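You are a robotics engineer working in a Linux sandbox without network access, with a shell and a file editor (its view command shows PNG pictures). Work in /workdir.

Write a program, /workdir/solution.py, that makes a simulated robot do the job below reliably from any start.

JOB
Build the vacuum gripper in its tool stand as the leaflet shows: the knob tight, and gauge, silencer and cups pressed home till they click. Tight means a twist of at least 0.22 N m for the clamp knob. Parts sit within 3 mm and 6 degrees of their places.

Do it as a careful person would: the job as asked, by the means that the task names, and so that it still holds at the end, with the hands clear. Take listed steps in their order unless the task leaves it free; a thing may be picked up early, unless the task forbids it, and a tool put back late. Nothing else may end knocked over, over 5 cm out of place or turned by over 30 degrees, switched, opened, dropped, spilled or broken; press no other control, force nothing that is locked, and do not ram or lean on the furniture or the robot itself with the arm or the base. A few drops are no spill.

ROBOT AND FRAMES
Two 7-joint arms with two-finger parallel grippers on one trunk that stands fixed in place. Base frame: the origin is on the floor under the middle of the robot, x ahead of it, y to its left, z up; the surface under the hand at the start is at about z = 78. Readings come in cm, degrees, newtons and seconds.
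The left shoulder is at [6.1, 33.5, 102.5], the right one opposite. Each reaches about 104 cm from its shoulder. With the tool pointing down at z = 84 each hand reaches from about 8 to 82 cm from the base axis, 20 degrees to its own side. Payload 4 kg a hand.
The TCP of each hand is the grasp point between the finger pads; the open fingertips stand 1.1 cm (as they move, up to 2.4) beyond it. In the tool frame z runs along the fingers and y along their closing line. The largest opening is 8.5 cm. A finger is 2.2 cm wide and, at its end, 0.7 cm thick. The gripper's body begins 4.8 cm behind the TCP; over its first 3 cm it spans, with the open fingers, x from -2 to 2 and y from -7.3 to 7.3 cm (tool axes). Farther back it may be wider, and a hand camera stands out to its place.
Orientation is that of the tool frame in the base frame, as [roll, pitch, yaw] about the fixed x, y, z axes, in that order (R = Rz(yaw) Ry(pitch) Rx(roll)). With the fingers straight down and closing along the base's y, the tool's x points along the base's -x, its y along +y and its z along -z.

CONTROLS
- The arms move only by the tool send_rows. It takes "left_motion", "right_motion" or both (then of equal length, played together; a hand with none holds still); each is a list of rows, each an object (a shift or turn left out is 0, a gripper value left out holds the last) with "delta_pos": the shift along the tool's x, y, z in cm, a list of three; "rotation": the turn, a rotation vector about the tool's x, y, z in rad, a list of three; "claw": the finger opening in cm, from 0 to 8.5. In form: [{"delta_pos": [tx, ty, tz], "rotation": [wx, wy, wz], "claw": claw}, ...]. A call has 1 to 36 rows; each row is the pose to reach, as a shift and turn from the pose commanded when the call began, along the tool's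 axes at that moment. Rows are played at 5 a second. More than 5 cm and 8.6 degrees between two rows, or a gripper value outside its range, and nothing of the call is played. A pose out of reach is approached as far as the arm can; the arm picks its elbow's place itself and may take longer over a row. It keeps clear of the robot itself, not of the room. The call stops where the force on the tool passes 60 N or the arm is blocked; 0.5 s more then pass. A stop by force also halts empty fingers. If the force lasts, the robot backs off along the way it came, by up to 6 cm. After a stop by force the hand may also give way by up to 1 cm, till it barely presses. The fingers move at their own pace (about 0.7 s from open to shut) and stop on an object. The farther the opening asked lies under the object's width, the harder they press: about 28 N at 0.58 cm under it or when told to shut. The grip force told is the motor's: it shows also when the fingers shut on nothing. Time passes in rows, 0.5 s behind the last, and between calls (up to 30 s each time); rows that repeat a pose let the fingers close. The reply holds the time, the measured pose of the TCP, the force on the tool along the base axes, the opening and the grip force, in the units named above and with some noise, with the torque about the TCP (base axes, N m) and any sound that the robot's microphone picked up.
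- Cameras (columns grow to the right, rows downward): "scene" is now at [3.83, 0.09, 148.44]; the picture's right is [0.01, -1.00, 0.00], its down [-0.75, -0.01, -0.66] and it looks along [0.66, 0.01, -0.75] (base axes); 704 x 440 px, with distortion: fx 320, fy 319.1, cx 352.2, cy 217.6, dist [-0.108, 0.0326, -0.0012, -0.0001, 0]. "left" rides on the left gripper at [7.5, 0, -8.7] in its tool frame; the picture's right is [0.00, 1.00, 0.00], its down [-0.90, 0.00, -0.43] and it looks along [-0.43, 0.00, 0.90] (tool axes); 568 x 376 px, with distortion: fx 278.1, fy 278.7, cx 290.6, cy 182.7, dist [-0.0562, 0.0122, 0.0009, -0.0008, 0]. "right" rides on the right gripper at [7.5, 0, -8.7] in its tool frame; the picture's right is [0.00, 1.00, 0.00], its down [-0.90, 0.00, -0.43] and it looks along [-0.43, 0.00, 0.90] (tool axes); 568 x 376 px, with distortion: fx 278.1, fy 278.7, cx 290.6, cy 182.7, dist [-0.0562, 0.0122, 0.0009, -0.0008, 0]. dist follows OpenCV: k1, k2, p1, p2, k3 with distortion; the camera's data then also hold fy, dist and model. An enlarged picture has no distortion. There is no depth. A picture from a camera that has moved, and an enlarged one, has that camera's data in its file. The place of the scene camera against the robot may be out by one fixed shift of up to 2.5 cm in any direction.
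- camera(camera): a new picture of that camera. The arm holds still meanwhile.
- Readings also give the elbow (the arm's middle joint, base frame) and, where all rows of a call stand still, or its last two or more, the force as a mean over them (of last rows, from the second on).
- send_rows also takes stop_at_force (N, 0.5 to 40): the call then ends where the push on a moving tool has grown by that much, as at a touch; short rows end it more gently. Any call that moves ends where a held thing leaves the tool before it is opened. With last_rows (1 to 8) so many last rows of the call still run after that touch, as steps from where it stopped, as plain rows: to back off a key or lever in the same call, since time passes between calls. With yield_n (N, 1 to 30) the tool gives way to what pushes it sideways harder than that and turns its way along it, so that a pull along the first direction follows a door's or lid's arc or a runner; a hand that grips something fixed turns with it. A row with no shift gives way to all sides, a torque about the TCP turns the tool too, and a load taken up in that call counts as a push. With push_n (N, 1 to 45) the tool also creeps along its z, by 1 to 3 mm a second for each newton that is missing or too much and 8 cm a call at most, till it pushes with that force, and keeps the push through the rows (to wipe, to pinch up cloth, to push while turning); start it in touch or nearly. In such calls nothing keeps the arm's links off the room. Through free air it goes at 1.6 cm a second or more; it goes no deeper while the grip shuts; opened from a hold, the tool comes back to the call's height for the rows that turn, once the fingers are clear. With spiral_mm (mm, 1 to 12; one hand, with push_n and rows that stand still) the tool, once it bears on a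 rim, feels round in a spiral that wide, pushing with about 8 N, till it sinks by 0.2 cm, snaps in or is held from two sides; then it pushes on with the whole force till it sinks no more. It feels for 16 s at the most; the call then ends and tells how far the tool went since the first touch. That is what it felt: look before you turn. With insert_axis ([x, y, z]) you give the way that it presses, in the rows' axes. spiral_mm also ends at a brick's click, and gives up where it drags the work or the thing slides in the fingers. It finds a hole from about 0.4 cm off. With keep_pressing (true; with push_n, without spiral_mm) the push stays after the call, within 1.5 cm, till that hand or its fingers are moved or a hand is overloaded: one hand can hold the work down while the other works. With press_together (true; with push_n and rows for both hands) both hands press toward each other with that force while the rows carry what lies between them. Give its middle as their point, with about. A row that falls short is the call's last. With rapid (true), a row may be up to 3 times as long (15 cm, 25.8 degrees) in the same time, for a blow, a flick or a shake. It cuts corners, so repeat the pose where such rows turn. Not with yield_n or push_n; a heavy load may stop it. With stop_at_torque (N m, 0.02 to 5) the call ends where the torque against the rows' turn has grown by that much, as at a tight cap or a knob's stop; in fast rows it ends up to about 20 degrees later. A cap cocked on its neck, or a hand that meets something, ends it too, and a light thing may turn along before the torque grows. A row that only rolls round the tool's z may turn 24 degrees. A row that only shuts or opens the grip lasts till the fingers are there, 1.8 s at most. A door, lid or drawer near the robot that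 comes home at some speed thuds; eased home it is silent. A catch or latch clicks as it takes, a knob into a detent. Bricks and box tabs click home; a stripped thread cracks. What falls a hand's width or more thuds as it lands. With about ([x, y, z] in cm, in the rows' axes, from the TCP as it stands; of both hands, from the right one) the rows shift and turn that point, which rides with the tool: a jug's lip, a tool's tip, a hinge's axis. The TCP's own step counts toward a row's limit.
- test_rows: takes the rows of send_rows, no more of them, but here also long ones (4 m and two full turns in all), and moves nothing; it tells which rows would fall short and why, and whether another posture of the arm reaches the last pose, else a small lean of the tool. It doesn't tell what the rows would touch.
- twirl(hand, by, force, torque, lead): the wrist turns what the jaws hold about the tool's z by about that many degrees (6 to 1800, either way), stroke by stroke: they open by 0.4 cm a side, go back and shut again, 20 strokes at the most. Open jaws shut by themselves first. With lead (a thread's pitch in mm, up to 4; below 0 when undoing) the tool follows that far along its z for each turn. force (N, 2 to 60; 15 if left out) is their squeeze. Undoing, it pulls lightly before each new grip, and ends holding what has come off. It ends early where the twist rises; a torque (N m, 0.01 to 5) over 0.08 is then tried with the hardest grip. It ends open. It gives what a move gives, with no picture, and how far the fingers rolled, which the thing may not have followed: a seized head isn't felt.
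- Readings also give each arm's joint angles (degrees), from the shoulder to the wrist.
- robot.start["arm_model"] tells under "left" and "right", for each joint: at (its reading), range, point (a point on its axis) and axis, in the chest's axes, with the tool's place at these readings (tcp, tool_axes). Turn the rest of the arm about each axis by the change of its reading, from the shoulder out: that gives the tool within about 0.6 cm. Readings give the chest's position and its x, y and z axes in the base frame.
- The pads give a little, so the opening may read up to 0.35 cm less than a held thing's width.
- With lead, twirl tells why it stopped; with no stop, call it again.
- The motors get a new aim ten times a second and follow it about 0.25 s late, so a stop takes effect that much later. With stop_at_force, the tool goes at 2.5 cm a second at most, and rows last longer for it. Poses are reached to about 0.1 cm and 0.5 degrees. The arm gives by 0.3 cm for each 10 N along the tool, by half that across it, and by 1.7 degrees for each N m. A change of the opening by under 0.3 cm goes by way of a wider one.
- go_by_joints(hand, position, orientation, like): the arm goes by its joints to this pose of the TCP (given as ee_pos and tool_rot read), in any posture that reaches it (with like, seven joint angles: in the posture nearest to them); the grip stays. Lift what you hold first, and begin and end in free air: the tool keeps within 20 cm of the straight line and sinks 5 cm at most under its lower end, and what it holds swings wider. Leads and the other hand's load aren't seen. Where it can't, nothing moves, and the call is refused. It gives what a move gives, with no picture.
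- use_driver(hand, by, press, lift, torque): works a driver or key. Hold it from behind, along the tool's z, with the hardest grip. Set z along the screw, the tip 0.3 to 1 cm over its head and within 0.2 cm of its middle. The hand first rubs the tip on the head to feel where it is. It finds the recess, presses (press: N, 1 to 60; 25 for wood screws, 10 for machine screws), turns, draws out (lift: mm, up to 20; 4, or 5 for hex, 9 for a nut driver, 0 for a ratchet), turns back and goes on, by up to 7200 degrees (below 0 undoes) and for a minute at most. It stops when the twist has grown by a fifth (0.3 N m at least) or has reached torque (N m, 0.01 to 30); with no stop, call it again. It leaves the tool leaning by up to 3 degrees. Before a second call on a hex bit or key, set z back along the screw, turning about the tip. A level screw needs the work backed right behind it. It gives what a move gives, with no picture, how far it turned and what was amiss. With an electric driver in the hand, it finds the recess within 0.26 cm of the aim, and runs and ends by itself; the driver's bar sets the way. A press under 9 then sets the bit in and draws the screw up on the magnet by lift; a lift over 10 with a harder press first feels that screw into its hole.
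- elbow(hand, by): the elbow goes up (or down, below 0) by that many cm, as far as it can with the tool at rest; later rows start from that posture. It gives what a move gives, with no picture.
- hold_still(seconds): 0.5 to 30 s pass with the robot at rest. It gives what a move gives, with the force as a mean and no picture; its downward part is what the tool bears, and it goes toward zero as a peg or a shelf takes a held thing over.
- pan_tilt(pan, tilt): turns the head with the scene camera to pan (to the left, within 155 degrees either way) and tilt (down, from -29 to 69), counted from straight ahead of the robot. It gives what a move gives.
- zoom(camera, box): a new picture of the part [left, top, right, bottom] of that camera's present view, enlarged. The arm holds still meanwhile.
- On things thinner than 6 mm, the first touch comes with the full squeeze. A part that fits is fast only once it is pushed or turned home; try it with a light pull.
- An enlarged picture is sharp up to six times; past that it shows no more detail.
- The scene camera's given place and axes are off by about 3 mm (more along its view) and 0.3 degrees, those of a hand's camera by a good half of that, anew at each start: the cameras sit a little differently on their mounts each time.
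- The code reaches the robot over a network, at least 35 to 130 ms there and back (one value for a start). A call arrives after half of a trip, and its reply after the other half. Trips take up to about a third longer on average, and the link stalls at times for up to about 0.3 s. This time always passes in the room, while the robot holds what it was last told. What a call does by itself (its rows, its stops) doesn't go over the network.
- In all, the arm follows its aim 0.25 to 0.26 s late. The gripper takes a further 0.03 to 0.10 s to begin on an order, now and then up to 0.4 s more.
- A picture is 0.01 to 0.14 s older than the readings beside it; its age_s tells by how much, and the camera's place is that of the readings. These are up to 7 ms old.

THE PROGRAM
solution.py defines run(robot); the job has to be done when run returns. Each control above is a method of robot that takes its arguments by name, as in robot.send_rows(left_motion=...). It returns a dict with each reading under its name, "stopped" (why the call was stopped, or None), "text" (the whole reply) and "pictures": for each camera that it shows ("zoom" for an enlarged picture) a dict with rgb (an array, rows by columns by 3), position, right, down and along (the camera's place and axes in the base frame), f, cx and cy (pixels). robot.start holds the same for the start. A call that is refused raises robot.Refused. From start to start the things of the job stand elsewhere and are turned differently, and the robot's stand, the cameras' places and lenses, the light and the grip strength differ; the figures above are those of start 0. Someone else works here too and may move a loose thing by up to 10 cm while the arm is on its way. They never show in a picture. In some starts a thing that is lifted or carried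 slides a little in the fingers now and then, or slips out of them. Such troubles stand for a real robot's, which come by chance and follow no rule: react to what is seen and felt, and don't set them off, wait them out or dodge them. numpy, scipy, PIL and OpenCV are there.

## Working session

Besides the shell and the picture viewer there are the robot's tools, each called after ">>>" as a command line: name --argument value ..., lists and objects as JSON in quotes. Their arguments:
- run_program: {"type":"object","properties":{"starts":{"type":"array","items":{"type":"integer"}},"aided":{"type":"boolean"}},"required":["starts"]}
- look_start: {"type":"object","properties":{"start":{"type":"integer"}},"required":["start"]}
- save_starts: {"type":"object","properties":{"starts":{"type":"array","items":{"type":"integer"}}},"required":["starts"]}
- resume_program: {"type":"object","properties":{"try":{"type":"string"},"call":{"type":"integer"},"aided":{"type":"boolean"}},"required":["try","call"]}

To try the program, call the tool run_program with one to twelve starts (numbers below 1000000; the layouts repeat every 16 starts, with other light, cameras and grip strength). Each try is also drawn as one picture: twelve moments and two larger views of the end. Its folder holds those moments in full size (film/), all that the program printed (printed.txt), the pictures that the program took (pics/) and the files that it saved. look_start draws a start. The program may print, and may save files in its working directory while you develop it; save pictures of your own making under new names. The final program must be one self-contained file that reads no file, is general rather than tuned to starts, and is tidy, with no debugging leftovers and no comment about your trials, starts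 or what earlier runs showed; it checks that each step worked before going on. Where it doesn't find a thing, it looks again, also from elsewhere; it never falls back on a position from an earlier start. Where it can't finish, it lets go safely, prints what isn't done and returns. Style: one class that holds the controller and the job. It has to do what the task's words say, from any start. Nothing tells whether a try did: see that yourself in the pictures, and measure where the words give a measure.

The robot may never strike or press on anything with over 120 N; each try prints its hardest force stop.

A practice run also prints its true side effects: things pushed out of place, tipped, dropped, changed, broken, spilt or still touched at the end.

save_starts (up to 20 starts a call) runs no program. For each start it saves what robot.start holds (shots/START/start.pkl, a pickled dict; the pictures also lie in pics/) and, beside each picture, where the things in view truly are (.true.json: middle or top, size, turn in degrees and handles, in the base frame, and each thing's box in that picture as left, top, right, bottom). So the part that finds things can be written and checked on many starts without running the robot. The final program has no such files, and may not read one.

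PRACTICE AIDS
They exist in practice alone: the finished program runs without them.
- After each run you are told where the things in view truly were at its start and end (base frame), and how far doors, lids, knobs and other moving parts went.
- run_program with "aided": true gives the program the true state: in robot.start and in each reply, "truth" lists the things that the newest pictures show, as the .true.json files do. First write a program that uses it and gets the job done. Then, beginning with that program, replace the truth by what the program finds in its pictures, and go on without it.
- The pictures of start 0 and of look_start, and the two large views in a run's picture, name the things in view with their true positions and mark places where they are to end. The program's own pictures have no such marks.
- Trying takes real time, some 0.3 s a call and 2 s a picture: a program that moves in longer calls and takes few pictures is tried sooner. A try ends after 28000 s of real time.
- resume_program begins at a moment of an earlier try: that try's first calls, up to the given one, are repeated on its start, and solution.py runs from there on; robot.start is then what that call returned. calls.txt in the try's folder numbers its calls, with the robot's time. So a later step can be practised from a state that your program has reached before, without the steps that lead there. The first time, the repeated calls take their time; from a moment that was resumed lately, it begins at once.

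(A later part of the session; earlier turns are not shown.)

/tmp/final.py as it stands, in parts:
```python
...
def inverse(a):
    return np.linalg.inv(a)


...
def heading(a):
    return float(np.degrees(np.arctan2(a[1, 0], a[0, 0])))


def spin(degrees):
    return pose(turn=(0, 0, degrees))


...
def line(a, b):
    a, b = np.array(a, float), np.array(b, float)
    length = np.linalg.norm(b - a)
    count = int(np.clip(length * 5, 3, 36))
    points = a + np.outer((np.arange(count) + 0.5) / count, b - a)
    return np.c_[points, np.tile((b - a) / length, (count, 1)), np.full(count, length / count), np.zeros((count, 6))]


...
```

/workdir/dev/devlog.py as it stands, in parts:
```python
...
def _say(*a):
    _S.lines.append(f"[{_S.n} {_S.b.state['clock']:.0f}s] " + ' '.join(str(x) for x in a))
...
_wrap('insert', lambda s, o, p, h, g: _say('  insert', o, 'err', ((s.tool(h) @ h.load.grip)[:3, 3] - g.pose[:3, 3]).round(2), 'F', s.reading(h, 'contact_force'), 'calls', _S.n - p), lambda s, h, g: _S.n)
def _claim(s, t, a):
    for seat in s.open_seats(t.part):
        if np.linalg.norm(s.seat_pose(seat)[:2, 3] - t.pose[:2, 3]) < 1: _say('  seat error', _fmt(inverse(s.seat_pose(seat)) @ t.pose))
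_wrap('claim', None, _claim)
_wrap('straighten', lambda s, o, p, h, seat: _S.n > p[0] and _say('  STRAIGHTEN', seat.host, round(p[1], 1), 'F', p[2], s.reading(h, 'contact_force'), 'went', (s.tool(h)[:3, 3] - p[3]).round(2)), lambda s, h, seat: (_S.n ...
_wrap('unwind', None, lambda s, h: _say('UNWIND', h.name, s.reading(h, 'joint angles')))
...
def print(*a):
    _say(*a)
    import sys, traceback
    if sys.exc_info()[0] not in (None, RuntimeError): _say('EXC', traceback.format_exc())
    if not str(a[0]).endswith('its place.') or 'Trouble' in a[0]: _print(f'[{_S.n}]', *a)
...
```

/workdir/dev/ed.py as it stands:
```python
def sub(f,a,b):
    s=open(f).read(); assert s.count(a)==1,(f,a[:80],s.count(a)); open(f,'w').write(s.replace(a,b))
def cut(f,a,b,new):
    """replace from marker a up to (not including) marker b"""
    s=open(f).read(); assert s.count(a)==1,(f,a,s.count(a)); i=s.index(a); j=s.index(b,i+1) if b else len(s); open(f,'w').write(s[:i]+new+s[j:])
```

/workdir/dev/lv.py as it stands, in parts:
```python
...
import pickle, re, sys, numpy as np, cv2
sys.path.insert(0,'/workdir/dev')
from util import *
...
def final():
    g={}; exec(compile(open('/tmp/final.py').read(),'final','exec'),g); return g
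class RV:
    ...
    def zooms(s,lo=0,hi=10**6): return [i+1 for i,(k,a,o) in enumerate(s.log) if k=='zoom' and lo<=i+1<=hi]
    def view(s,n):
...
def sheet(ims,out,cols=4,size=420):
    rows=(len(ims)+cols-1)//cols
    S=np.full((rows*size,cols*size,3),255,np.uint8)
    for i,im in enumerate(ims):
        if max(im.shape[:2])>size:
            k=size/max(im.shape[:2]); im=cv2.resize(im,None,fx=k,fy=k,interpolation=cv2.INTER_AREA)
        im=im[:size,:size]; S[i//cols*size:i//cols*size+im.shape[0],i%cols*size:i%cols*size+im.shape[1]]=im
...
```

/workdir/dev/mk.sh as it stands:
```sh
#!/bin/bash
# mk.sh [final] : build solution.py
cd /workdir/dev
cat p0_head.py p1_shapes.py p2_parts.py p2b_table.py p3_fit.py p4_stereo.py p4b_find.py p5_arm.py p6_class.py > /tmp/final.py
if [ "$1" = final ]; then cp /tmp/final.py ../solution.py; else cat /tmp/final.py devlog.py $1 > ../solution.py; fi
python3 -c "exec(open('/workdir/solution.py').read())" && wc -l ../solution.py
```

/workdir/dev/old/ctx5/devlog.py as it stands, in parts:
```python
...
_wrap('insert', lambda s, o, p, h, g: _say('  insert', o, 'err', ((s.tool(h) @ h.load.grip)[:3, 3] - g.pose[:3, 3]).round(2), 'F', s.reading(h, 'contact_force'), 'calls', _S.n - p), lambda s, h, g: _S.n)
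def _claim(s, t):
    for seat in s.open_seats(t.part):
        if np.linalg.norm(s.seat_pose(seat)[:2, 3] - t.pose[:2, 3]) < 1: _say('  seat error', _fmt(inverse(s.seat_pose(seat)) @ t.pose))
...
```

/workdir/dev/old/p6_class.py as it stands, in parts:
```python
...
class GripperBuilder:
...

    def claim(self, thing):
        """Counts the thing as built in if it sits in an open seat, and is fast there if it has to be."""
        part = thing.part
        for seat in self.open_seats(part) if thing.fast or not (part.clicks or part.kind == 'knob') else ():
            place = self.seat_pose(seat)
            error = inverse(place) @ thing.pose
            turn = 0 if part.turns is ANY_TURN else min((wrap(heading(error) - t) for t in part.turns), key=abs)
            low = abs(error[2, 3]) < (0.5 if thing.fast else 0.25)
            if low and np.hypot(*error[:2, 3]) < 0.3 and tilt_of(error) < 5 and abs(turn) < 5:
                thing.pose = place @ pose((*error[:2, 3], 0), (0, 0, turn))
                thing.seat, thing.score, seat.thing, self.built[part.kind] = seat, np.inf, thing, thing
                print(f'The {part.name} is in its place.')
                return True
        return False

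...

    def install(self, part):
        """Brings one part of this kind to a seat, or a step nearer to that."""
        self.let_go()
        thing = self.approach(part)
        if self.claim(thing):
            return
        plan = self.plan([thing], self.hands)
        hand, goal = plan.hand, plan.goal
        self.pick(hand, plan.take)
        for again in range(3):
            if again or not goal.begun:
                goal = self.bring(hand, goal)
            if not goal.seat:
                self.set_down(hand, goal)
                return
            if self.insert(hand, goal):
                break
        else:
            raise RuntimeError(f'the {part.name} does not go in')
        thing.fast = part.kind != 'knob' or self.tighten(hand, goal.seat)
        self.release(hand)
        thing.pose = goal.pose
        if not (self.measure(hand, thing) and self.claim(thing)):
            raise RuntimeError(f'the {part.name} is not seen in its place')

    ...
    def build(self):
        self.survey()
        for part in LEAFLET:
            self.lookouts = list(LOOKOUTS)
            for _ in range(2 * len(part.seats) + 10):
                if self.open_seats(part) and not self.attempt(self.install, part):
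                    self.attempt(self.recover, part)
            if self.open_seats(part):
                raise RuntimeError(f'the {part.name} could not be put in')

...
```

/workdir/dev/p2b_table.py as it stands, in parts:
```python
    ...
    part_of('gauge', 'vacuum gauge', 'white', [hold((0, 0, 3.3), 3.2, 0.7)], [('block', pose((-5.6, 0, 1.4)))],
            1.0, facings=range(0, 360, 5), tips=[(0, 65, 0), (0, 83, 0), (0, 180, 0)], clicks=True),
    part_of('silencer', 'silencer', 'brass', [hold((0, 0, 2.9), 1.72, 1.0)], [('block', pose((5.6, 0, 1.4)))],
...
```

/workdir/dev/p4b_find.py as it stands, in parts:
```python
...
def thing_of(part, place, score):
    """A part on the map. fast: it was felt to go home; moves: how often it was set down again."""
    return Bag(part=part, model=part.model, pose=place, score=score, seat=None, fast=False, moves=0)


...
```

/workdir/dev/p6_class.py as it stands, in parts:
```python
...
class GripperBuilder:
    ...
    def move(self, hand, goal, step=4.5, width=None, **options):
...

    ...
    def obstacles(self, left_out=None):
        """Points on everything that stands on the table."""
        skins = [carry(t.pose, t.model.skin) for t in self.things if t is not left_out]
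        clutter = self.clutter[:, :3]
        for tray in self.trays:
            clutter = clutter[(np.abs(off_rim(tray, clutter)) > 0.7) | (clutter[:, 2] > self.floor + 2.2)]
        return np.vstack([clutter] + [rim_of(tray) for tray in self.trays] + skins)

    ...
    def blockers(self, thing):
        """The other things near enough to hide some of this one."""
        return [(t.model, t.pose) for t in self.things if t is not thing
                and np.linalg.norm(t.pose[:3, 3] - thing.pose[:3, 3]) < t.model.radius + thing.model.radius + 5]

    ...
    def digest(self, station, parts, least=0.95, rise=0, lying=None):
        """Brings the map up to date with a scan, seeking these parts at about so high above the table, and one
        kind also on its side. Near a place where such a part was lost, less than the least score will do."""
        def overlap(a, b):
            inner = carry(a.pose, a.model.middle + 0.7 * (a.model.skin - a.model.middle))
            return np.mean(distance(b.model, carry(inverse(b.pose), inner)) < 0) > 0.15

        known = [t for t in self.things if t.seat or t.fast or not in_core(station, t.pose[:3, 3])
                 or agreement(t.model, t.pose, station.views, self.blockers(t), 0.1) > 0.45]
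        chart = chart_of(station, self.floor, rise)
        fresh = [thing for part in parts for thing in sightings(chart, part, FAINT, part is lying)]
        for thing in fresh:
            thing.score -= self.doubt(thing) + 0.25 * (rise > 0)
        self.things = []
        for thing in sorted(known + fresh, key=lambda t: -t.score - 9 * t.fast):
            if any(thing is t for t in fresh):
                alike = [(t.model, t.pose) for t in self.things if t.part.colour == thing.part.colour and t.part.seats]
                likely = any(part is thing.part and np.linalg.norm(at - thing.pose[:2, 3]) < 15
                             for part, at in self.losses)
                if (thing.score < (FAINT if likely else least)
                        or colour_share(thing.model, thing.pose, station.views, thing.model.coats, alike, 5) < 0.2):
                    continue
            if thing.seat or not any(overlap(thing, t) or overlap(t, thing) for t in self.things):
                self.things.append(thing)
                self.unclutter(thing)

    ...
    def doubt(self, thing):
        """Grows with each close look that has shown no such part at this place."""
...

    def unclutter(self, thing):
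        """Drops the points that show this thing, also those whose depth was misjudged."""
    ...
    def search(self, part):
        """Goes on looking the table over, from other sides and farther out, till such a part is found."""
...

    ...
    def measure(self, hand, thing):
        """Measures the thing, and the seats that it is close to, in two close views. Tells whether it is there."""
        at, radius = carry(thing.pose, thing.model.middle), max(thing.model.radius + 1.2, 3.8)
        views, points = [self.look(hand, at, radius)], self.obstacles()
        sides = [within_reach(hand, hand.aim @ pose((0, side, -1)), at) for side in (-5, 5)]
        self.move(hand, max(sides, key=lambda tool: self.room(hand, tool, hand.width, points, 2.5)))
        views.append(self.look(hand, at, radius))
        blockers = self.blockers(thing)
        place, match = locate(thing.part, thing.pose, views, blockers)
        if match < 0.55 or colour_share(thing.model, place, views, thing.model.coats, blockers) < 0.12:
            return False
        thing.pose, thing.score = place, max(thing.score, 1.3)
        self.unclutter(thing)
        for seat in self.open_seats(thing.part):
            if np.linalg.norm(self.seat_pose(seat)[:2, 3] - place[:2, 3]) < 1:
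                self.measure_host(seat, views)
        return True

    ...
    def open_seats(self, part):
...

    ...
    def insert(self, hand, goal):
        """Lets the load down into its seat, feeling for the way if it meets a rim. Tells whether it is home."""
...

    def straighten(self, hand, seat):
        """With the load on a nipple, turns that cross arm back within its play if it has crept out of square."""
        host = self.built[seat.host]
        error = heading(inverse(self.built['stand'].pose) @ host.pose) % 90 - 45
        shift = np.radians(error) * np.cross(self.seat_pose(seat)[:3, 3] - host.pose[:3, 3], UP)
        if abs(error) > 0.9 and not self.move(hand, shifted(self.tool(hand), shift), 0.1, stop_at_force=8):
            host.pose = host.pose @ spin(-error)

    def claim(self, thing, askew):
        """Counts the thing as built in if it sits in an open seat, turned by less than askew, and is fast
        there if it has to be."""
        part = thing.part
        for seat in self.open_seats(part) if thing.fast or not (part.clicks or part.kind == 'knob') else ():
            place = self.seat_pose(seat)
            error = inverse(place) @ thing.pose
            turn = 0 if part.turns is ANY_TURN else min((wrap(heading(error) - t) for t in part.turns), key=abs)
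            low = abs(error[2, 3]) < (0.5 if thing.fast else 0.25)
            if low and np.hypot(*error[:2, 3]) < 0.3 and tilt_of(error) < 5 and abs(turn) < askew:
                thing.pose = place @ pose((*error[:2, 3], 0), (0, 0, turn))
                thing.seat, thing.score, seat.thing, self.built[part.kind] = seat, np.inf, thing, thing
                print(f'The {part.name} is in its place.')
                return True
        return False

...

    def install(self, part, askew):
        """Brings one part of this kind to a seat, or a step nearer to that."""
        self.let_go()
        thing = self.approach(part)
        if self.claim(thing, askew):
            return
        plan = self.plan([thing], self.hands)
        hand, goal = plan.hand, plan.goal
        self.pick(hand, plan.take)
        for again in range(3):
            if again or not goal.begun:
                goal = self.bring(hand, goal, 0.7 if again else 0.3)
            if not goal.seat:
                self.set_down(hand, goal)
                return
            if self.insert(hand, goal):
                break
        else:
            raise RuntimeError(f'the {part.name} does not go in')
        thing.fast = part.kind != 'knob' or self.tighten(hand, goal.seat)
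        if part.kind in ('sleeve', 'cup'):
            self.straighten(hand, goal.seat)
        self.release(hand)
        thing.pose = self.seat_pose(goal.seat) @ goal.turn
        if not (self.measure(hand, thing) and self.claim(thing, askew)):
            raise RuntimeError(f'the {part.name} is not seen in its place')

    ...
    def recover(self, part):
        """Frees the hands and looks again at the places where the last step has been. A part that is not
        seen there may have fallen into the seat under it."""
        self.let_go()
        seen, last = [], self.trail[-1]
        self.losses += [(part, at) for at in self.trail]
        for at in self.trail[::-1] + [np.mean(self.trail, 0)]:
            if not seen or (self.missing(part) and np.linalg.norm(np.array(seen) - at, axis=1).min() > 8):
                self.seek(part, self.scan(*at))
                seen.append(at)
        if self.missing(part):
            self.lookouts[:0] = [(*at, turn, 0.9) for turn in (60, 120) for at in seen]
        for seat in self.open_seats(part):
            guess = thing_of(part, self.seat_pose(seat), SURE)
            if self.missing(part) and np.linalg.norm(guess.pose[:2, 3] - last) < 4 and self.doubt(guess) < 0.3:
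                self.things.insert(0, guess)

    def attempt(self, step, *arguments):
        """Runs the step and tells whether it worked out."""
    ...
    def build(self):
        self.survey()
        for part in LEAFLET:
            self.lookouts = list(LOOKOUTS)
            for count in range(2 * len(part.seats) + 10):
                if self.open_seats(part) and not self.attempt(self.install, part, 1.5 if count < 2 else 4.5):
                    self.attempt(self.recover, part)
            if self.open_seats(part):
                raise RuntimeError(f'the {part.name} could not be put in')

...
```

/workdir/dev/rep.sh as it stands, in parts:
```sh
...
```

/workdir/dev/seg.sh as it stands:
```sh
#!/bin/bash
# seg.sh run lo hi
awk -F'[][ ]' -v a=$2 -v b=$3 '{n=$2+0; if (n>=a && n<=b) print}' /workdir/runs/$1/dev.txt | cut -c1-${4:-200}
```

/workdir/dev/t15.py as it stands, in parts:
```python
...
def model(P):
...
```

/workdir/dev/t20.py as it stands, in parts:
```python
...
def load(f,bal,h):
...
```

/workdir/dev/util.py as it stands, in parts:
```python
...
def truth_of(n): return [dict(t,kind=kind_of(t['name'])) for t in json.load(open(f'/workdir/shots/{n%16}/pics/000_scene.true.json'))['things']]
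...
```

```bash
cd /workdir/dev; python3 - <<'E'
import sys; sys.path.insert(0,'/workdir/dev')
from ed import *
cut('p6_class.py',"    def straighten(self, hand, seat):","    def claim(self, thing, askew):",'''    def straighten(self, hand, seat):
        """Turns the seated load, or the cross arm on whose nipple it is, back within its play if it is out of
        square with the stand."""
        thing, tool = hand.load.thing, self.tool(hand)
        thing.pose = tool @ hand.load.grip
        if thing.part.kind in ('sleeve', 'cup'):
            thing = self.built[seat.host]
        error = (heading(inverse(self.built['stand'].pose) @ thing.pose) + 22.5) % 45 - 22.5
        square = thing.pose @ spin(-error)
        if 0.9 < abs(error) < 7 and not self.move(hand, square @ inverse(thing.pose) @ tool, 0.1, stop_at_force=8):
            thing.pose = square

''')
sub('p6_class.py','''    def claim(self, thing, askew):
        """Counts the thing as built in if it sits in an open seat, turned by less than askew, and is fast
        there if it has to be."""''','''    def claim(self, thing):
        """Counts the thing as built in if it sits in an open seat, and is fast there if it has to be."""''')
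sub('p6_class.py',"abs(turn) < askew","abs(turn) < 4.5")
sub('p6_class.py',"def install(self, part, askew):","def install(self, part):")
sub('p6_class.py',"        if self.claim(thing, askew):","        if self.claim(thing):")
sub('p6_class.py',"self.claim(thing, askew)):","self.claim(thing)):")
sub('p6_class.py',"if part.kind in ('sleeve', 'cup'):\n            self.straighten","if part.kind not in ('knob', 'gauge', 'silencer'):\n            self.straighten")
sub('p6_class.py',"""            for count in range(2 * len(part.seats) + 10):
                if self.open_seats(part) and not self.attempt(self.install, part, 1.5 if count < 2 else 4.5):""","""            for _ in range(2 * len(part.seats) + 10):
                if self.open_seats(part) and not self.attempt(self.install, part):""")
sub('p6_class.py',"for t in self.things if t is not left_out]","for t in self.things if t is not left_out and not t.hazy]")
sub('p6_class.py',"for t in self.things if t is not thing\n","for t in self.things if t is not thing and not t.hazy\n")
sub('p6_class.py',"            thing.score -= self.doubt(thing) + 0.25 * (rise > 0)\n","            thing.hazy = rise > 0\n            thing.score -= self.doubt(thing) + 0.25 * thing.hazy\n")
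sub('p6_class.py',"thing.pose, thing.score = place, max(thing.score, 1.3)","thing.pose, thing.score, thing.hazy = place, max(thing.score, 1.3), False")
sub('p6_class.py',"                self.things.insert(0, guess)\n","                self.things.insert(0, guess)\n                self.unclutter(guess)\n")
sub('p4b_find.py','''    """A part on the map. fast: it was felt to go home; moves: how often it was set down again."""
    return Bag(part=part, model=part.model, pose=place, score=score, seat=None, fast=False, moves=0)''','''    """A part on the map. hazy: it was only sighted on top of the work, where that is often false; fast: it was
    felt to go home; moves: how often it was set down again."""
    return Bag(part=part, model=part.model, pose=place, score=score, seat=None, hazy=False, fast=False, moves=0)''')
sub('devlog.py',"def _claim(s, t, a):","def _claim(s, t):")
sub('devlog.py',"heading(inverse(s.built['stand'].pose) @ s.built[seat.host].pose) % 90 - 45,","(heading(inverse(s.built['stand'].pose) @ (s.built[seat.host].pose if seat.part.kind in ('sleeve', 'cup') else s.tool(h) @ h.load.grip)) + 22.5) % 45 - 22.5,")
sub('devlog.py',"_say('  STRAIGHTEN', seat.host,","_say('  STRAIGHTEN', seat.host if seat.part.kind in ('sleeve', 'cup') else 'own-' + seat.part.kind,")
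sub('t34.py',"STRAIGHTEN (\\w+) (\\S+)","STRAIGHTEN (black|orange) (\\S+)")
E
./mk.sh; cat > t48.py <<'E'
import sys; sys.path.insert(0,'/workdir/dev')
from lv import *
g=final(); r=RV(g,'028_start172'); m=g['MODELS']['gauge']; ims=[]
for n,p in ((215,g['pose']((73.21,-23.71,78.33),(0,0,-17))),(231,g['pose']((67.69,4.75,81.68),(0,0,92)))):
    for k in r.zooms(n-3,n):
        v=r.view(k); u=np.linspace(-1.7,1.7,680); P=np.dstack([*np.meshgrid(u,-u),np.full((680,680),3.97)])
        im=cv2.remap(v.rgb,g['project'](v,g['carry'](p,P.reshape(-1,3))).reshape(680,680,2).astype(np.float32),None,cv2.INTER_CUBIC)
        for t in np.arange(-1.5,1.6,0.5): c=int(340+t*200); cv2.line(im,(c,0),(c,679),(0,160,255),1); cv2.line(im,(0,c),(679,c),(0,160,255),1)
        ims.append(im)
sheet(ims[:3],'/tmp/s.png',3,680)
E
python3 t48.py
```

```text
1844 ../solution.py
```

View /tmp/s.png

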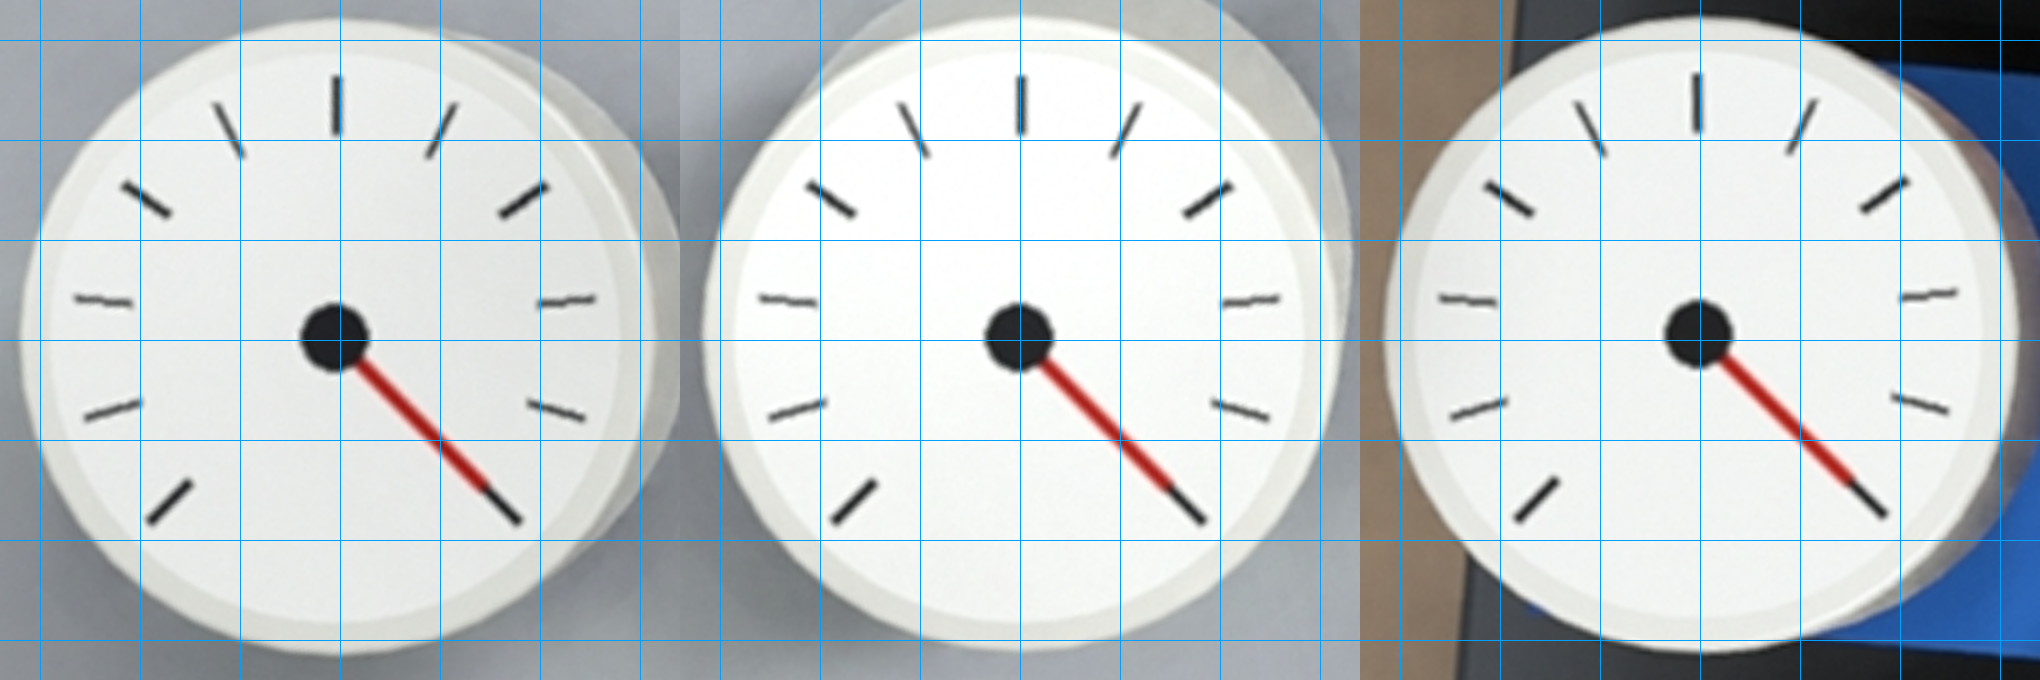

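```bash
cd /workdir/dev; cat > t49.py <<'E'
import os; os.environ['OMP_NUM_THREADS']='1'
import sys,time; sys.path.insert(0,'/workdir/dev')
from lv import *
from multiprocessing import Pool
g=final(); part=[p for p in g['LEAFLET'] if p.kind=='gauge'][0]
def job(d):
    r=RV(g,os.path.basename(d)); T=[t for t in truth_of(int(d.split('start')[1])) if t['kind']=='gauge']
    for l in r.txt:
        m=re.search(r'\[(\d+) .*locate gauge \[([^\]]*)\] y(\S+) t(\S+)',l)
        if m and T:
            at=np.array([float(x) for x in m[2].split()]); n=int(m[1]); vs=[r.view(k) for k in r.zooms(n-3,n)]
            t=T[0]; yaw=[v for k,v in t.items() if 'turn' in k or 'yaw' in k][0]; mid=[v for k,v in t.items() if 'middle' in k or 'cent' in k][0]
            if float(m[4])>1 or np.linalg.norm(at[:2]-mid[:2])>0.5: return
            out=[]; base=list(part.model.marks[:1])
            for step,marks in ((5,[]),(2,[]),(2,[('dark',np.vstack([g['carry'](g['spin'](a),[(1.1,0,3.97),(1.22,0,3.97)]) for a in (-45,36,90,144,225)]))])):
                part.facings=range(0,360,step); part.model.marks=base+marks; t0=time.process_time()
                p,mt=g['locate'](part,g['pose'](at,(0,0,0.7)),vs,[]); out.append(round(g['wrap'](g['heading'](p)-yaw),1))
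            part.model.marks=base
            return out+[round(time.process_time()-t0,1)]
with Pool(2) as P: R=[r for r in P.map(job,sorted(glob.glob('/workdir/runs/02[2-8]_*'))) if r]
A=np.array(R); print(A.T); print(A.mean(0),A.std(0))
E
time python3 t49.py
```

```text
[[-0.3  1.7 -2.3  1.7 -0.3  0.7 -1.3 -0.3 -0.3 -1.2 -0.3  1.7 -0.3  0.1
   0.7  0.7 -0.3 -0.3  1.7 -2.3  1.7  0.7 -2.3 -2.3 -1.3 -0.3]
 [-1.3 -0.2 -0.3 -0.3  0.7  0.7  0.7 -0.3 -1.3 -1.2 -1.3 -0.3  0.7  1.1
  -0.3 -0.3  0.7  0.7 -0.3 -0.3 -0.3  0.7 -2.3 -2.3  0.7 -1.3]
 [-1.3 -0.2 -0.3 -0.3 -1.3 -1.3 -1.3 -0.3 -1.3 -1.2  0.7 -0.3  0.7 -0.9
  -0.3 -0.3  0.7  0.7 -0.3 -0.3 -0.3 -1.3 -0.3 -0.3 -1.3  0.7]
 [ 1.7  2.   2.4  1.9  1.8  1.7  2.3  1.8  1.7  2.3  1.7  1.7  2.3  1.8
   1.9  1.8  2.   1.7  2.   1.7  1.5  1.7  1.6  1.6  1.7  1.5]]
[-0.16538462 -0.27692308 -0.43076923  1.83846154] [1.27850342 0.93574639 0.69987319 0.24506973]
real	1m1.612s
user	1m53.404s
sys	0m0.959s
```

```bash
cd /workdir/dev; sed -i 's/1.0, facings=range(0, 360, 5)/1.0, facings=range(0, 360, 2)/' p2b_table.py; ./mk.sh; awk 'length>120' p*.py
```

```text
1844 ../solution.py
```

>>> run_program --starts '[185,189,178,179]'

```text
start 185: the program ran to its end; ended at 1270 s after 557 calls; force stops 0; side effects: none; picture: runs/029_start185/film.png
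truly, at the start (base frame, cm): tool stand middle [69.7, 9.8, 78.8], turned 88.0 degrees; tool flange middle [80.1, 31.1, 81.7], turned 21.0 degrees; ejector block middle [58.1, 44.7, 79.9], turned 104.0 degrees; black cross arm middle [73.3, 40.1, 80.5], turned -92.0 degrees; orange cross arm middle [66.6, 40.3, 80.5], turned -92.0 degrees; spacer sleeve middle [79.8, 6.1, 78.9], turned -121.0 degrees; spacer sleeve middle [55.5, 22.3, 78.9], turned -96.0 degrees; spacer sleeve middle [70.5, -21.5, 79.3], turned 20.0 degrees; spacer sleeve middle [61.0, -7.6, 79.3], turned 78.0 degrees; clamp knob middle [81.7, -4.7, 78.9], turned -9.0 degrees; vacuum gauge middle [75.7, -24.7, 80.4], turned -94.0 degrees; bronze silencer middle [68.7, -5.3, 79.3], turned -180.0 degrees; suction cup middle [53.0, 13.7, 79.3], turned 24.0 degrees; suction cup middle [59.8, 7.2, 79.3], turned 80.0 degrees; suction cup middle [65.5, -22.5, 79.7], turned 41.0 degrees; suction cup middle [72.6, -17.2, 79.7], turned -173.0 degrees
truly, at the end (base frame, cm): tool stand middle [69.7, 9.8, 78.8], turned 88.0 degrees; tool flange middle [69.7, 9.8, 82.2], turned 87.0 degrees; ejector block middle [69.8, 9.8, 81.7], turned 87.0 degrees; black cross arm middle [69.7, 9.8, 84.7], turned 133.0 degrees; orange cross arm middle [69.8, 9.8, 84.7], turned 44.0 degrees; spacer sleeve middle [75.0, 14.8, 84.9], turned -180.0 degrees; spacer sleeve middle [64.6, 4.8, 84.9], turned -85.0 degrees; spacer sleeve middle [74.7, 4.6, 84.9], turned -57.0 degrees; spacer sleeve middle [64.8, 15.0, 84.9], turned -134.0 degrees; clamp knob middle [69.7, 9.8, 84.9], turned 30.0 degrees; vacuum gauge middle [69.4, 4.2, 83.6], turned 88.0 degrees; bronze silencer middle [70.1, 15.4, 83.7], turned 163.0 degrees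; suction cup middle [64.6, 4.8, 87.2], turned 8.0 degrees; suction cup middle [64.8, 15.0, 87.2], turned 93.0 degrees; suction cup middle [75.0, 14.8, 87.2], turned 144.0 degrees; suction cup middle [74.7, 4.5, 87.2], turned -158.0 degrees
[281] Trouble: the silencer is not where it was seen.
[378] Trouble: the spacer sleeve is not seen in its place.
[557] The vacuum gripper is built.
real 1484 cpu 363 MB 301

start 189: the program ran to its end; ended at 1033 s after 466 calls; force stops 0; side effects: none; picture: runs/029_start189/film.png
truly, at the start (base frame, cm): tool stand middle [61.8, 6.0, 78.8], turned -92.0 degrees; tool flange middle [74.4, 13.0, 81.4], turned 92.0 degrees; ejector block middle [53.8, 36.1, 79.9], turned -90.0 degrees; black cross arm middle [66.4, 31.5, 80.5], turned -89.0 degrees; orange cross arm middle [61.6, 31.5, 80.5], turned -90.0 degrees; spacer sleeve middle [52.7, 6.3, 78.9], turned -14.0 degrees; spacer sleeve middle [53.4, -18.8, 79.3], turned 12.0 degrees; spacer sleeve middle [59.5, -17.9, 79.3], turned 58.0 degrees; spacer sleeve middle [61.8, -31.5, 79.3], turned -69.0 degrees; clamp knob middle [48.9, -0.3, 78.9], turned 62.0 degrees; vacuum gauge middle [47.0, -35.5, 79.2], turned -161.0 degrees; bronze silencer middle [46.6, -7.1, 80.1], turned -84.0 degrees; suction cup middle [69.4, -18.1, 79.7], turned -168.0 degrees; suction cup middle [77.7, 0.7, 79.4], turned 112.0 degrees; suction cup middle [59.6, -25.6, 79.7], turned -117.0 degrees; suction cup middle [69.1, -27.0, 79.7], turned -38.0 degrees
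truly, at the end (base frame, cm): tool stand middle [61.8, 6.0, 78.8], turned -92.0 degrees; tool flange middle [61.8, 6.0, 82.2], turned 89.0 degrees; ejector block middle [61.8, 6.1, 81.7], turned -92.0 degrees; black cross arm middle [61.7, 6.1, 84.7], turned -46.0 degrees; orange cross arm middle [61.7, 6.1, 84.7], turned 43.0 degrees; spacer sleeve middle [56.8, 11.4, 84.9], turned 16.0 degrees; spacer sleeve middle [66.7, 0.9, 84.9], turned -94.0 degrees; spacer sleeve middle [67.1, 11.0, 84.9], turned 86.0 degrees; spacer sleeve middle [56.4, 1.2, 84.9], turned -39.0 degrees; clamp knob middle [61.8, 6.0, 84.9], turned -89.0 degrees; vacuum gauge middle [62.0, 11.6, 83.6], turned -93.0 degrees; bronze silencer middle [61.6, 0.5, 83.7], turned -34.0 degrees; suction cup middle [66.7, 0.9, 87.2], turned -169.0 degrees; suction cup middle [67.0, 11.0, 87.2], turned 111.0 degrees; suction cup middle [56.5, 1.2, 87.2], turned -88.0 degrees; suction cup middle [56.8, 11.3, 87.2], turned -130.0 degrees
[168] Trouble: the orange cross arm is not where it was seen.
[229] Trouble: the vacuum gauge is not where it was seen.
[466] The vacuum gripper is built.
real 1179 cpu 219 MB 253

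start 178: the program ran to its end; ended at 914 s after 438 calls; force stops 0; side effects: none; picture: runs/029_start178/film.png
truly, at the start (base frame, cm): tool stand middle [66.3, 8.0, 78.8], turned -90.0 degrees; tool flange middle [55.1, 7.4, 81.4], turned -40.0 degrees; ejector block middle [58.8, 41.1, 79.9], turned -90.0 degrees; black cross arm middle [81.1, 28.3, 80.1], turned -75.0 degrees; orange cross arm middle [67.3, 25.8, 80.5], turned 4.0 degrees; spacer sleeve middle [77.0, 15.9, 78.9], turned -114.0 degrees; spacer sleeve middle [60.3, -22.2, 79.3], turned -71.0 degrees; spacer sleeve middle [57.9, -9.0, 79.3], turned 126.0 degrees; spacer sleeve middle [55.5, -30.8, 79.3], turned -174.0 degrees; clamp knob middle [56.2, -2.2, 78.9], turned 76.0 degrees; vacuum gauge middle [53.2, -18.2, 80.0], turned 129.0 degrees; bronze silencer middle [80.7, -0.7, 80.1], turned -61.0 degrees; suction cup middle [52.8, 16.1, 79.3], turned -67.0 degrees; suction cup middle [77.3, 9.2, 79.3], turned 109.0 degrees; suction cup middle [71.5, -23.7, 79.7], turned -105.0 degrees; suction cup middle [52.9, -11.2, 79.5], turned 176.0 degrees
truly, at the end (base frame, cm): tool stand middle [66.3, 8.0, 78.8], turned -90.0 degrees; tool flange middle [66.3, 8.0, 82.2], turned 90.0 degrees; ejector block middle [66.4, 8.1, 81.7], turned -90.0 degrees; black cross arm middle [66.3, 8.0, 84.7], turned -46.0 degrees; orange cross arm middle [66.3, 8.0, 84.7], turned 44.0 degrees; spacer sleeve middle [61.4, 13.2, 84.9], turned -70.0 degrees; spacer sleeve middle [71.4, 2.9, 84.9], turned -161.0 degrees; spacer sleeve middle [61.2, 3.0, 84.9], turned 155.0 degrees; spacer sleeve middle [71.5, 13.1, 84.9], turned 18.0 degrees; clamp knob middle [66.3, 8.0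, 84.9], turned -87.0 degrees; vacuum gauge middle [66.3, 13.7, 83.6], turned -92.0 degrees; bronze silencer middle [66.4, 2.5, 83.7], turned -80.0 degrees; suction cup middle [61.3, 13.2, 87.2], turned -83.0 degrees; suction cup middle [71.5, 13.0, 87.2], turned -177.0 degrees; suction cup middle [61.2, 3.0, 87.2], turned -166.0 degrees; suction cup middle [71.4, 2.9, 87.2], turned -125.0 degrees
[173] Trouble: the orange cross arm slipped out of the fingers.
[438] The vacuum gripper is built.
real 1052 cpu 147 MB 247

start 179: the program ran to its end; ended at 1523 s after 577 calls; force stops 0; side effects: none; picture: runs/029_start179/film.png
truly, at the start (base frame, cm): tool stand middle [64.4, -2.7, 78.8], turned -99.0 degrees; tool flange middle [84.1, 25.9, 81.4], turned -23.0 degrees; ejector block middle [53.6, 32.7, 79.9], turned -99.0 degrees; black cross arm middle [68.3, 26.5, 80.5], turned -90.0 degrees; orange cross arm middle [61.6, 26.5, 80.5], turned -90.0 degrees; spacer sleeve middle [66.0, -31.8, 79.3], turned -30.0 degrees; spacer sleeve middle [50.8, 2.2, 78.9], turned -5.0 degrees; spacer sleeve middle [52.5, -25.3, 79.3], turned 47.0 degrees; spacer sleeve middle [55.7, -43.2, 79.3], turned -50.0 degrees; clamp knob middle [50.9, 7.5, 78.9], turned 146.0 degrees; vacuum gauge middle [71.2, -22.1, 80.4], turned -54.0 degrees; bronze silencer middle [65.4, -19.2, 80.5], turned 158.0 degrees; suction cup middle [71.1, -27.8, 79.7], turned -89.0 degrees; suction cup middle [50.5, -32.9, 79.7], turned 25.0 degrees; suction cup middle [59.6, -27.6, 79.7], turned -17.0 degrees; suction cup middle [66.2, -42.1, 79.7], turned 170.0 degrees
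truly, at the end (base frame, cm): tool stand middle [64.4, -2.7, 78.8], turned -99.0 degrees; tool flange middle [64.4, -2.8, 82.2], turned -99.0 degrees; ejector block middle [64.4, -2.7, 81.7], turned -99.0 degrees; black cross arm middle [59.8, 3.9, 83.1], turned -42.0 degrees; orange cross arm middle [61.6, 26.5, 80.5], turned -90.0 degrees; spacer sleeve middle [66.0, -31.8, 79.3], turned -30.0 degrees; spacer sleeve middle [50.8, 2.2, 78.9], turned -5.0 degrees; spacer sleeve middle [52.5, -25.3, 79.3], turned 47.0 degrees; spacer sleeve middle [55.7, -43.2, 79.3], turned -50.0 degrees; clamp knob middle [50.9, 7.5, 78.9], turned 146.0 degrees; vacuum gauge middle [71.2, -22.1, 80.4], turned -54.0 degrees; bronze silencer middle [65.4, -19.2, 80.5], turned 158.0 degrees; suction cup middle [71.1, -27.8, 79.7], turned -89.0 degrees; suction cup middle [50.5, -32.9, 79.7], turned 25.0 degrees; suction cup middle [59.6, -27.6, 79.7], turned -17.0 degrees; suction cup middle [66.2, -42.1, 79.7], turned 170.0 degrees
[153] Trouble: the black cross arm slipped out of the fingers.
[179] Trouble: the black cross arm is not where it was seen.
[191] Trouble: the black cross arm is not where it was seen.
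[400] Trouble: no black cross arm was found.
[421] Trouble: no black cross arm was found.
[442] Trouble: no black cross arm was found.
[463] Trouble: no black cross arm was found.
[484] Trouble: no black cross arm was found.
[505] Trouble: no black cross arm was found.
[526] Trouble: no black cross arm was found.
[547] Trouble: no black cross arm was found.
[568] Trouble: no black cross arm was found.
[575] Trouble: the black cross arm could not be put in.
[577] Not done: black cross arm, orange cross arm, clamp knob, vacuum gauge, silencer, spacer sleeve, spacer sleeve, spacer sleeve, spacer sleeve, suction cup, suction cup, suction cup, suction cup.
real 2006 cpu 981 MB 327
```

```bash
cd /workdir; dev/rep.sh 029; dev/seg.sh 029_start179 135 200 200; cd dev; python3 t41.py 029_start179 148 166 | cut -c1-230
```

```text
== /workdir/runs/029_start178
[136 241s]   grip [0.   0.02 0.4 ] [ 0.  -0.1  0.1] [0.64 0.96 0.96] w 3.43 20.9
[173 296s] Trouble: the orange cross arm slipped out of the fingers.
[390 844s]   STRAIGHTEN black 0.9 F [ 0.4 -0.6  1.5] [-0.1 -2.4  1.6] went [0.08 0.08 0.04]
snaps 6 twirl ['800.0', '760.0', '630.0'] sleeves 4
== /workdir/runs/029_start179
[136 244s]   STRAIGHTEN own-block 1.0 F [ 0.2  0.9 -1.9] [ 0.2  0.  -3.2] went [0.   0.   0.02]
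[153 267s] Trouble: the black cross arm slipped out of the fingers.
[179 336s]   locate black [64.39 -2.67 82.65] y-54.4 t0.0 moved [-0.08  0.09  0.07] m0.07 c0.52
[179 336s] Trouble: the black cross arm is not where it was seen.
[191 378s]   locate black [64.28 -2.63 82.45] y-53.9 t0.0 moved [-0.19  0.13 -0.13] m0.08 c0.51
[191 378s] Trouble: the black cross arm is not where it was seen.
[400 872s] Trouble: no black cross arm was found.
[421 940s] Trouble: no black cross arm was found.
[442 1016s] Trouble: no black cross arm was found.
[463 1099s] Trouble: no black cross arm was found.
[484 1177s] Trouble: no black cross arm was found.
[505 1255s] Trouble: no black cross arm was found.
[526 1333s] Trouble: no black cross arm was found.
[547 1401s] Trouble: no black cross arm was found.
[568 1473s] Trouble: no black cross arm was found.
[575 1500s] Trouble: the black cross arm could not be put in.
snaps 0 twirl [] sleeves 0
== /workdir/runs/029_start185
[185 320s] plan knob left c32.1 hold(0, 0, 1.2) take [81.  -4.6 80.8] y165 lean[ -7. -25.] -> TABLE [47.5 -0.5 80.7] y-135 lean[ 18. -18.] (1.0s)
[190 327s] plan knob left c31.9 hold(0, 0, 1.2) take [81.  -4.6 80.8] y165 lean[ -6. -24.] -> TABLE [47.5 -0.5 80.7] y-135 lean[ 18. -18.] (0.8s)
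[234 567s] plan gauge right c21.8 hold(0, 0, 3.3) take [ 75.6 -24.7  83.3] y161 lean[-2. -5.] -> TABLE [42.1 -0.1 82.9] y-45 lean[4. 4.] (1.3s)
[281 668s]   locate silencer [55.49 22.24 77.9 ] y24.9 t0.0 moved [ 0.94  0.61 -0.08] m0.36 c0.67
[281 668s] Trouble: the silencer is not where it was seen.
[317 760s] plan silencer right c42.2 hold(0, 0, 2.9) take [68.8 -7.3 80.9] y-92 lean[56. -2.] -> seat [68.3 14.9 85.6] y14 lean[  8. -34.] (1.5s)
[324 784s] plan silencer right c46.6 hold(0, 0, 2.9) take [68.8 -7.1 81.2] y-90 lean[42.  0.] -> TABLE [34.5 -1.2 81.8] y141 lean[32. 39.] (1.7s)
[373 886s]   STRAIGHTEN orange 2.6 F [-1.5 -1.5  7.8] [0.8 0.9 3.7] went [-0.17  0.21  0.02]
[378 890s]   seat error [-0.04  0.32  0.04] y150.1 t0.0
[378 890s] Trouble: the spacer sleeve is not seen in its place.
[435 1066s]   STRAIGHTEN orange 1.6 F [0.3 0.  5.6] [-1.5 -0.1  2.6] went [ 0.1  -0.1   0.03]
[524 1220s]   grip [0.06 0.03 0.01] [-4.6 -0.   0.1] [0.77 0.77 0.89 0.79 0.83 0.83 0.72] w 3.22 28.9
snaps 6 twirl ['800.0', '720.0', '656.0'] sleeves 4
== /workdir/runs/029_start189
[138 249s]   STRAIGHTEN own-block 1.2 F [-1.1  0.7 -2. ] [-0.3  0.5 -0.6] went [ 0.04  0.01 -0.01]
[168 289s]   locate orange [61.65 31.55 78.38] y-89.2 t0.0 moved [0.12 0.12 0.01] m0.01 c0.15
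[168 289s] Trouble: the orange cross arm is not where it was seen.
[229 572s]   locate gauge [ 45.29 -34.94  77.57] y-164.0 t0.0 moved [ 0.44  0.06 -0.4 ] m0.29 c0.51
[229 572s] Trouble: the vacuum gauge is not where it was seen.
[237 596s] plan gauge right c101.3 hold(0, 0, 3.3) take [ 45.4 -36.2  81.6] y163 lean[ 24. -16.] -> TABLE [34.3 -1.2 82.4] y130 lean[42. 35.] (2.5s)
[243 636s] plan gauge right c53.8 hold(0, 0, 3.3) take [ 45.5 -35.9  81.4] y171 lean[ 12. -11.] -> TABLE [34.  -4.9 82.2] y138 lean[37. 41.] (1.7s)
[398 926s]   STRAIGHTEN orange -1.0 F [-0.6 -2.1  1.4] [-0.8 -0.3  0.4] went [ 0.04 -0.02  0.  ]
[436 987s]   grip [ 0.03 -0.03  0.01] [-3.6 -0.  -0.1] [0.79 0.84 0.87 0.83 0.8  0.82 0.77] w 3.14 27.8
[459 1022s]   STRAIGHTEN orange -0.9 F [-0.1 -0.6  7.2] [ 1.9 -1.2  3.3] went [-0.06  0.06  0.02]
snaps 6 twirl ['800.0', '720.0', '656.0'] sleeves 4
[135 243s]   insert True err [0.06 0.01 0.09] F [ 0.2  0.9 -1.9] calls 2
[136 244s]   STRAIGHTEN own-block 1.0 F [ 0.2  0.9 -1.9] [ 0.2  0.  -3.2] went [0.   0.   0.02]
[141 248s]   locate block [64.47 -2.76 80.26] y-99.1 t0.0 moved [0.06 0.02 0.08] m0.98 c0.76
[141 248s]   host flange [-0.01  0.    0.  ] [ 0.  0. -0.] 0.96
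[141 248s]   seat error [-0.01  0.05  0.08] y-0.8 t0.0
[141 248s] The ejector block is in its place.
[141 248s] plan black left c2.8 hold(1.3, 0, 0.9) take [68.3 27.8 80.9] y90 lean[0. 0.] -> seat [63.7 -1.7 85.2] y126 lean[0. 0.] (0.5s)
[146 254s]   locate black [68.32 26.48 78.39] y90.0 t0.0 moved [ 0.01 -0.04  0.1 ] m0.91 c0.94
[146 254s] plan black left c2.8 hold(1.3, 0, 0.9) take [68.3 27.8 81. ] y90 lean[0. 0.] -> seat [63.7 -1.7 85.2] y126 lean[0. 0.] (0.3s)
[153 263s] send_rows {} -> stopped in row 15 (left hand): the held thing left the tool; the commanded pose is now the {}
[153 267s] Trouble: the black cross arm slipped out of the fingers.
[174 310s] recovered black [64. -3.] t0 1.00; cup [ 60. -28.] t0 1.77; sleeve [51.  2.] t0 1.76; knob [51.  8.] t0 1.73; sleeve [ 66. -32.] t0 1.67; sleeve [ 56. -43.] t0 1.66; gauge [ 71. -22.] t0 1.
[174 310s] plan black left c12.6 hold(-4.3, 0, 0.9) take [61.9  0.7 85.2] y126 lean[0. 0.] -> seat [61.9  0.7 85.2] y126 lean[0. 0.] (0.5s)
[179 336s]   locate black [64.39 -2.67 82.65] y-54.4 t0.0 moved [-0.08  0.09  0.07] m0.07 c0.52
[179 336s] Trouble: the black cross arm is not where it was seen.
[186 349s] recovered black [64. -3.] t0 1.00; sleeve [51.  2.] t0 1.77; cup [ 60. -28.] t0 1.77; knob [51.  8.] t0 1.73; sleeve [ 52. -25.] t0 1.73; sleeve [ 66. -32.] t0 1.67; sleeve [ 56. -43.] t0 1
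[186 349s] plan black left c12.3 hold(-4.3, 0, 0.9) take [61.9  0.7 85.2] y126 lean[0. 0.] -> seat [61.9  0.7 85.2] y126 lean[0. 0.] (0.5s)
[191 378s]   locate black [64.28 -2.63 82.45] y-53.9 t0.0 moved [-0.19  0.13 -0.13] m0.08 c0.51
[191 378s] Trouble: the black cross arm is not where it was seen.
[198 393s] recovered sleeve [51.  2.] t0 1.77; cup [ 60. -28.] t0 1.77; sleeve [ 52. -25.] t0 1.74; knob [51.  8.] t0 1.73; sleeve [ 66. -32.] t0 1.67; sleeve [ 56. -43.] t0 1.66; gauge [ 71. -22.] t0
148 left {} 7 [68.27, 27.8, 87.96] [-179.9, 0.0, -89.9] F [0.0, -0.2, 0.6] M [0.0, -0.01, 0.03] w 3.1  
149 left {'stop_at_force': 5} 13 [68.42, 27.75, 80.93] [180.0, 0.0, -89.9] F [0.1, -0.2, -0.2] M [0.02, 0.05, -0.01] w 3.1  
150 left {} 1 [68.41, 27.74, 80.95] [-179.9, 0.0, -90.4] F [-1.0, -0.6, 0.9] M [0.01, 0.01, -0.02] w 2.22  
151 left {'stop_at_force': 12} 5 [68.43, 27.81, 82.43] [180.0, 0.0, -90.4] F [0.6, 0.6, -0.9] M [-0.01, -0.01, -0.03] w 2.22  
152 test_rows
153 left {} 15 [63.64, -1.74, 89.62] [-179.9, 0.0, -54.2] F [-0.1, 0.1, 0.0] M [0.02, -0.01, -0.01] w 0.01  stopped in row 15 (left hand): the held thing left the tool;
154 test_rows
155 left {} 29 [47.6, 3.29, 110.96] [179.9, 12.1, -179.9] F [-0.6, -0.7, 0.5] M [0.02, -0.05, 0.0] w 8.54  
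156 zoom
157 left {} 4 [47.7, -6.76, 110.94] [179.9, 12.0, 179.8] F [0.0, 0.4, 0.5] M [0.05, -0.03, -0.02] w 8.54  
158 zoom
159 left {} 3 [52.73, -1.67, 110.98] [-179.9, 12.0, 179.8] F [0.4, 0.6, -0.1] M [0.0, -0.02, 0.02] w 8.54  
160 zoom
161 test_rows
162 left {} 12 [51.63, 27.55, 111.01] [-179.8, 12.0, -166.4] F [-0.2, 0.0, 1.1] M [-0.05, -0.01, 0.01] w 8.54  
163 zoom
164 left {} 4 [53.93, 17.78, 111.04] [-179.9, 12.0, -166.4] F [0.0, -0.2, 1.2] M [-0.05, 0.0, 0.01] w 8.54  
165 zoom
166 left {} 3 [57.54, 23.87, 110.83] [-179.8, 11.9, -166.4] F [-0.5, 0.1, -0.6] M [-0.01, 0.02, 0.01] w 8.54  
```

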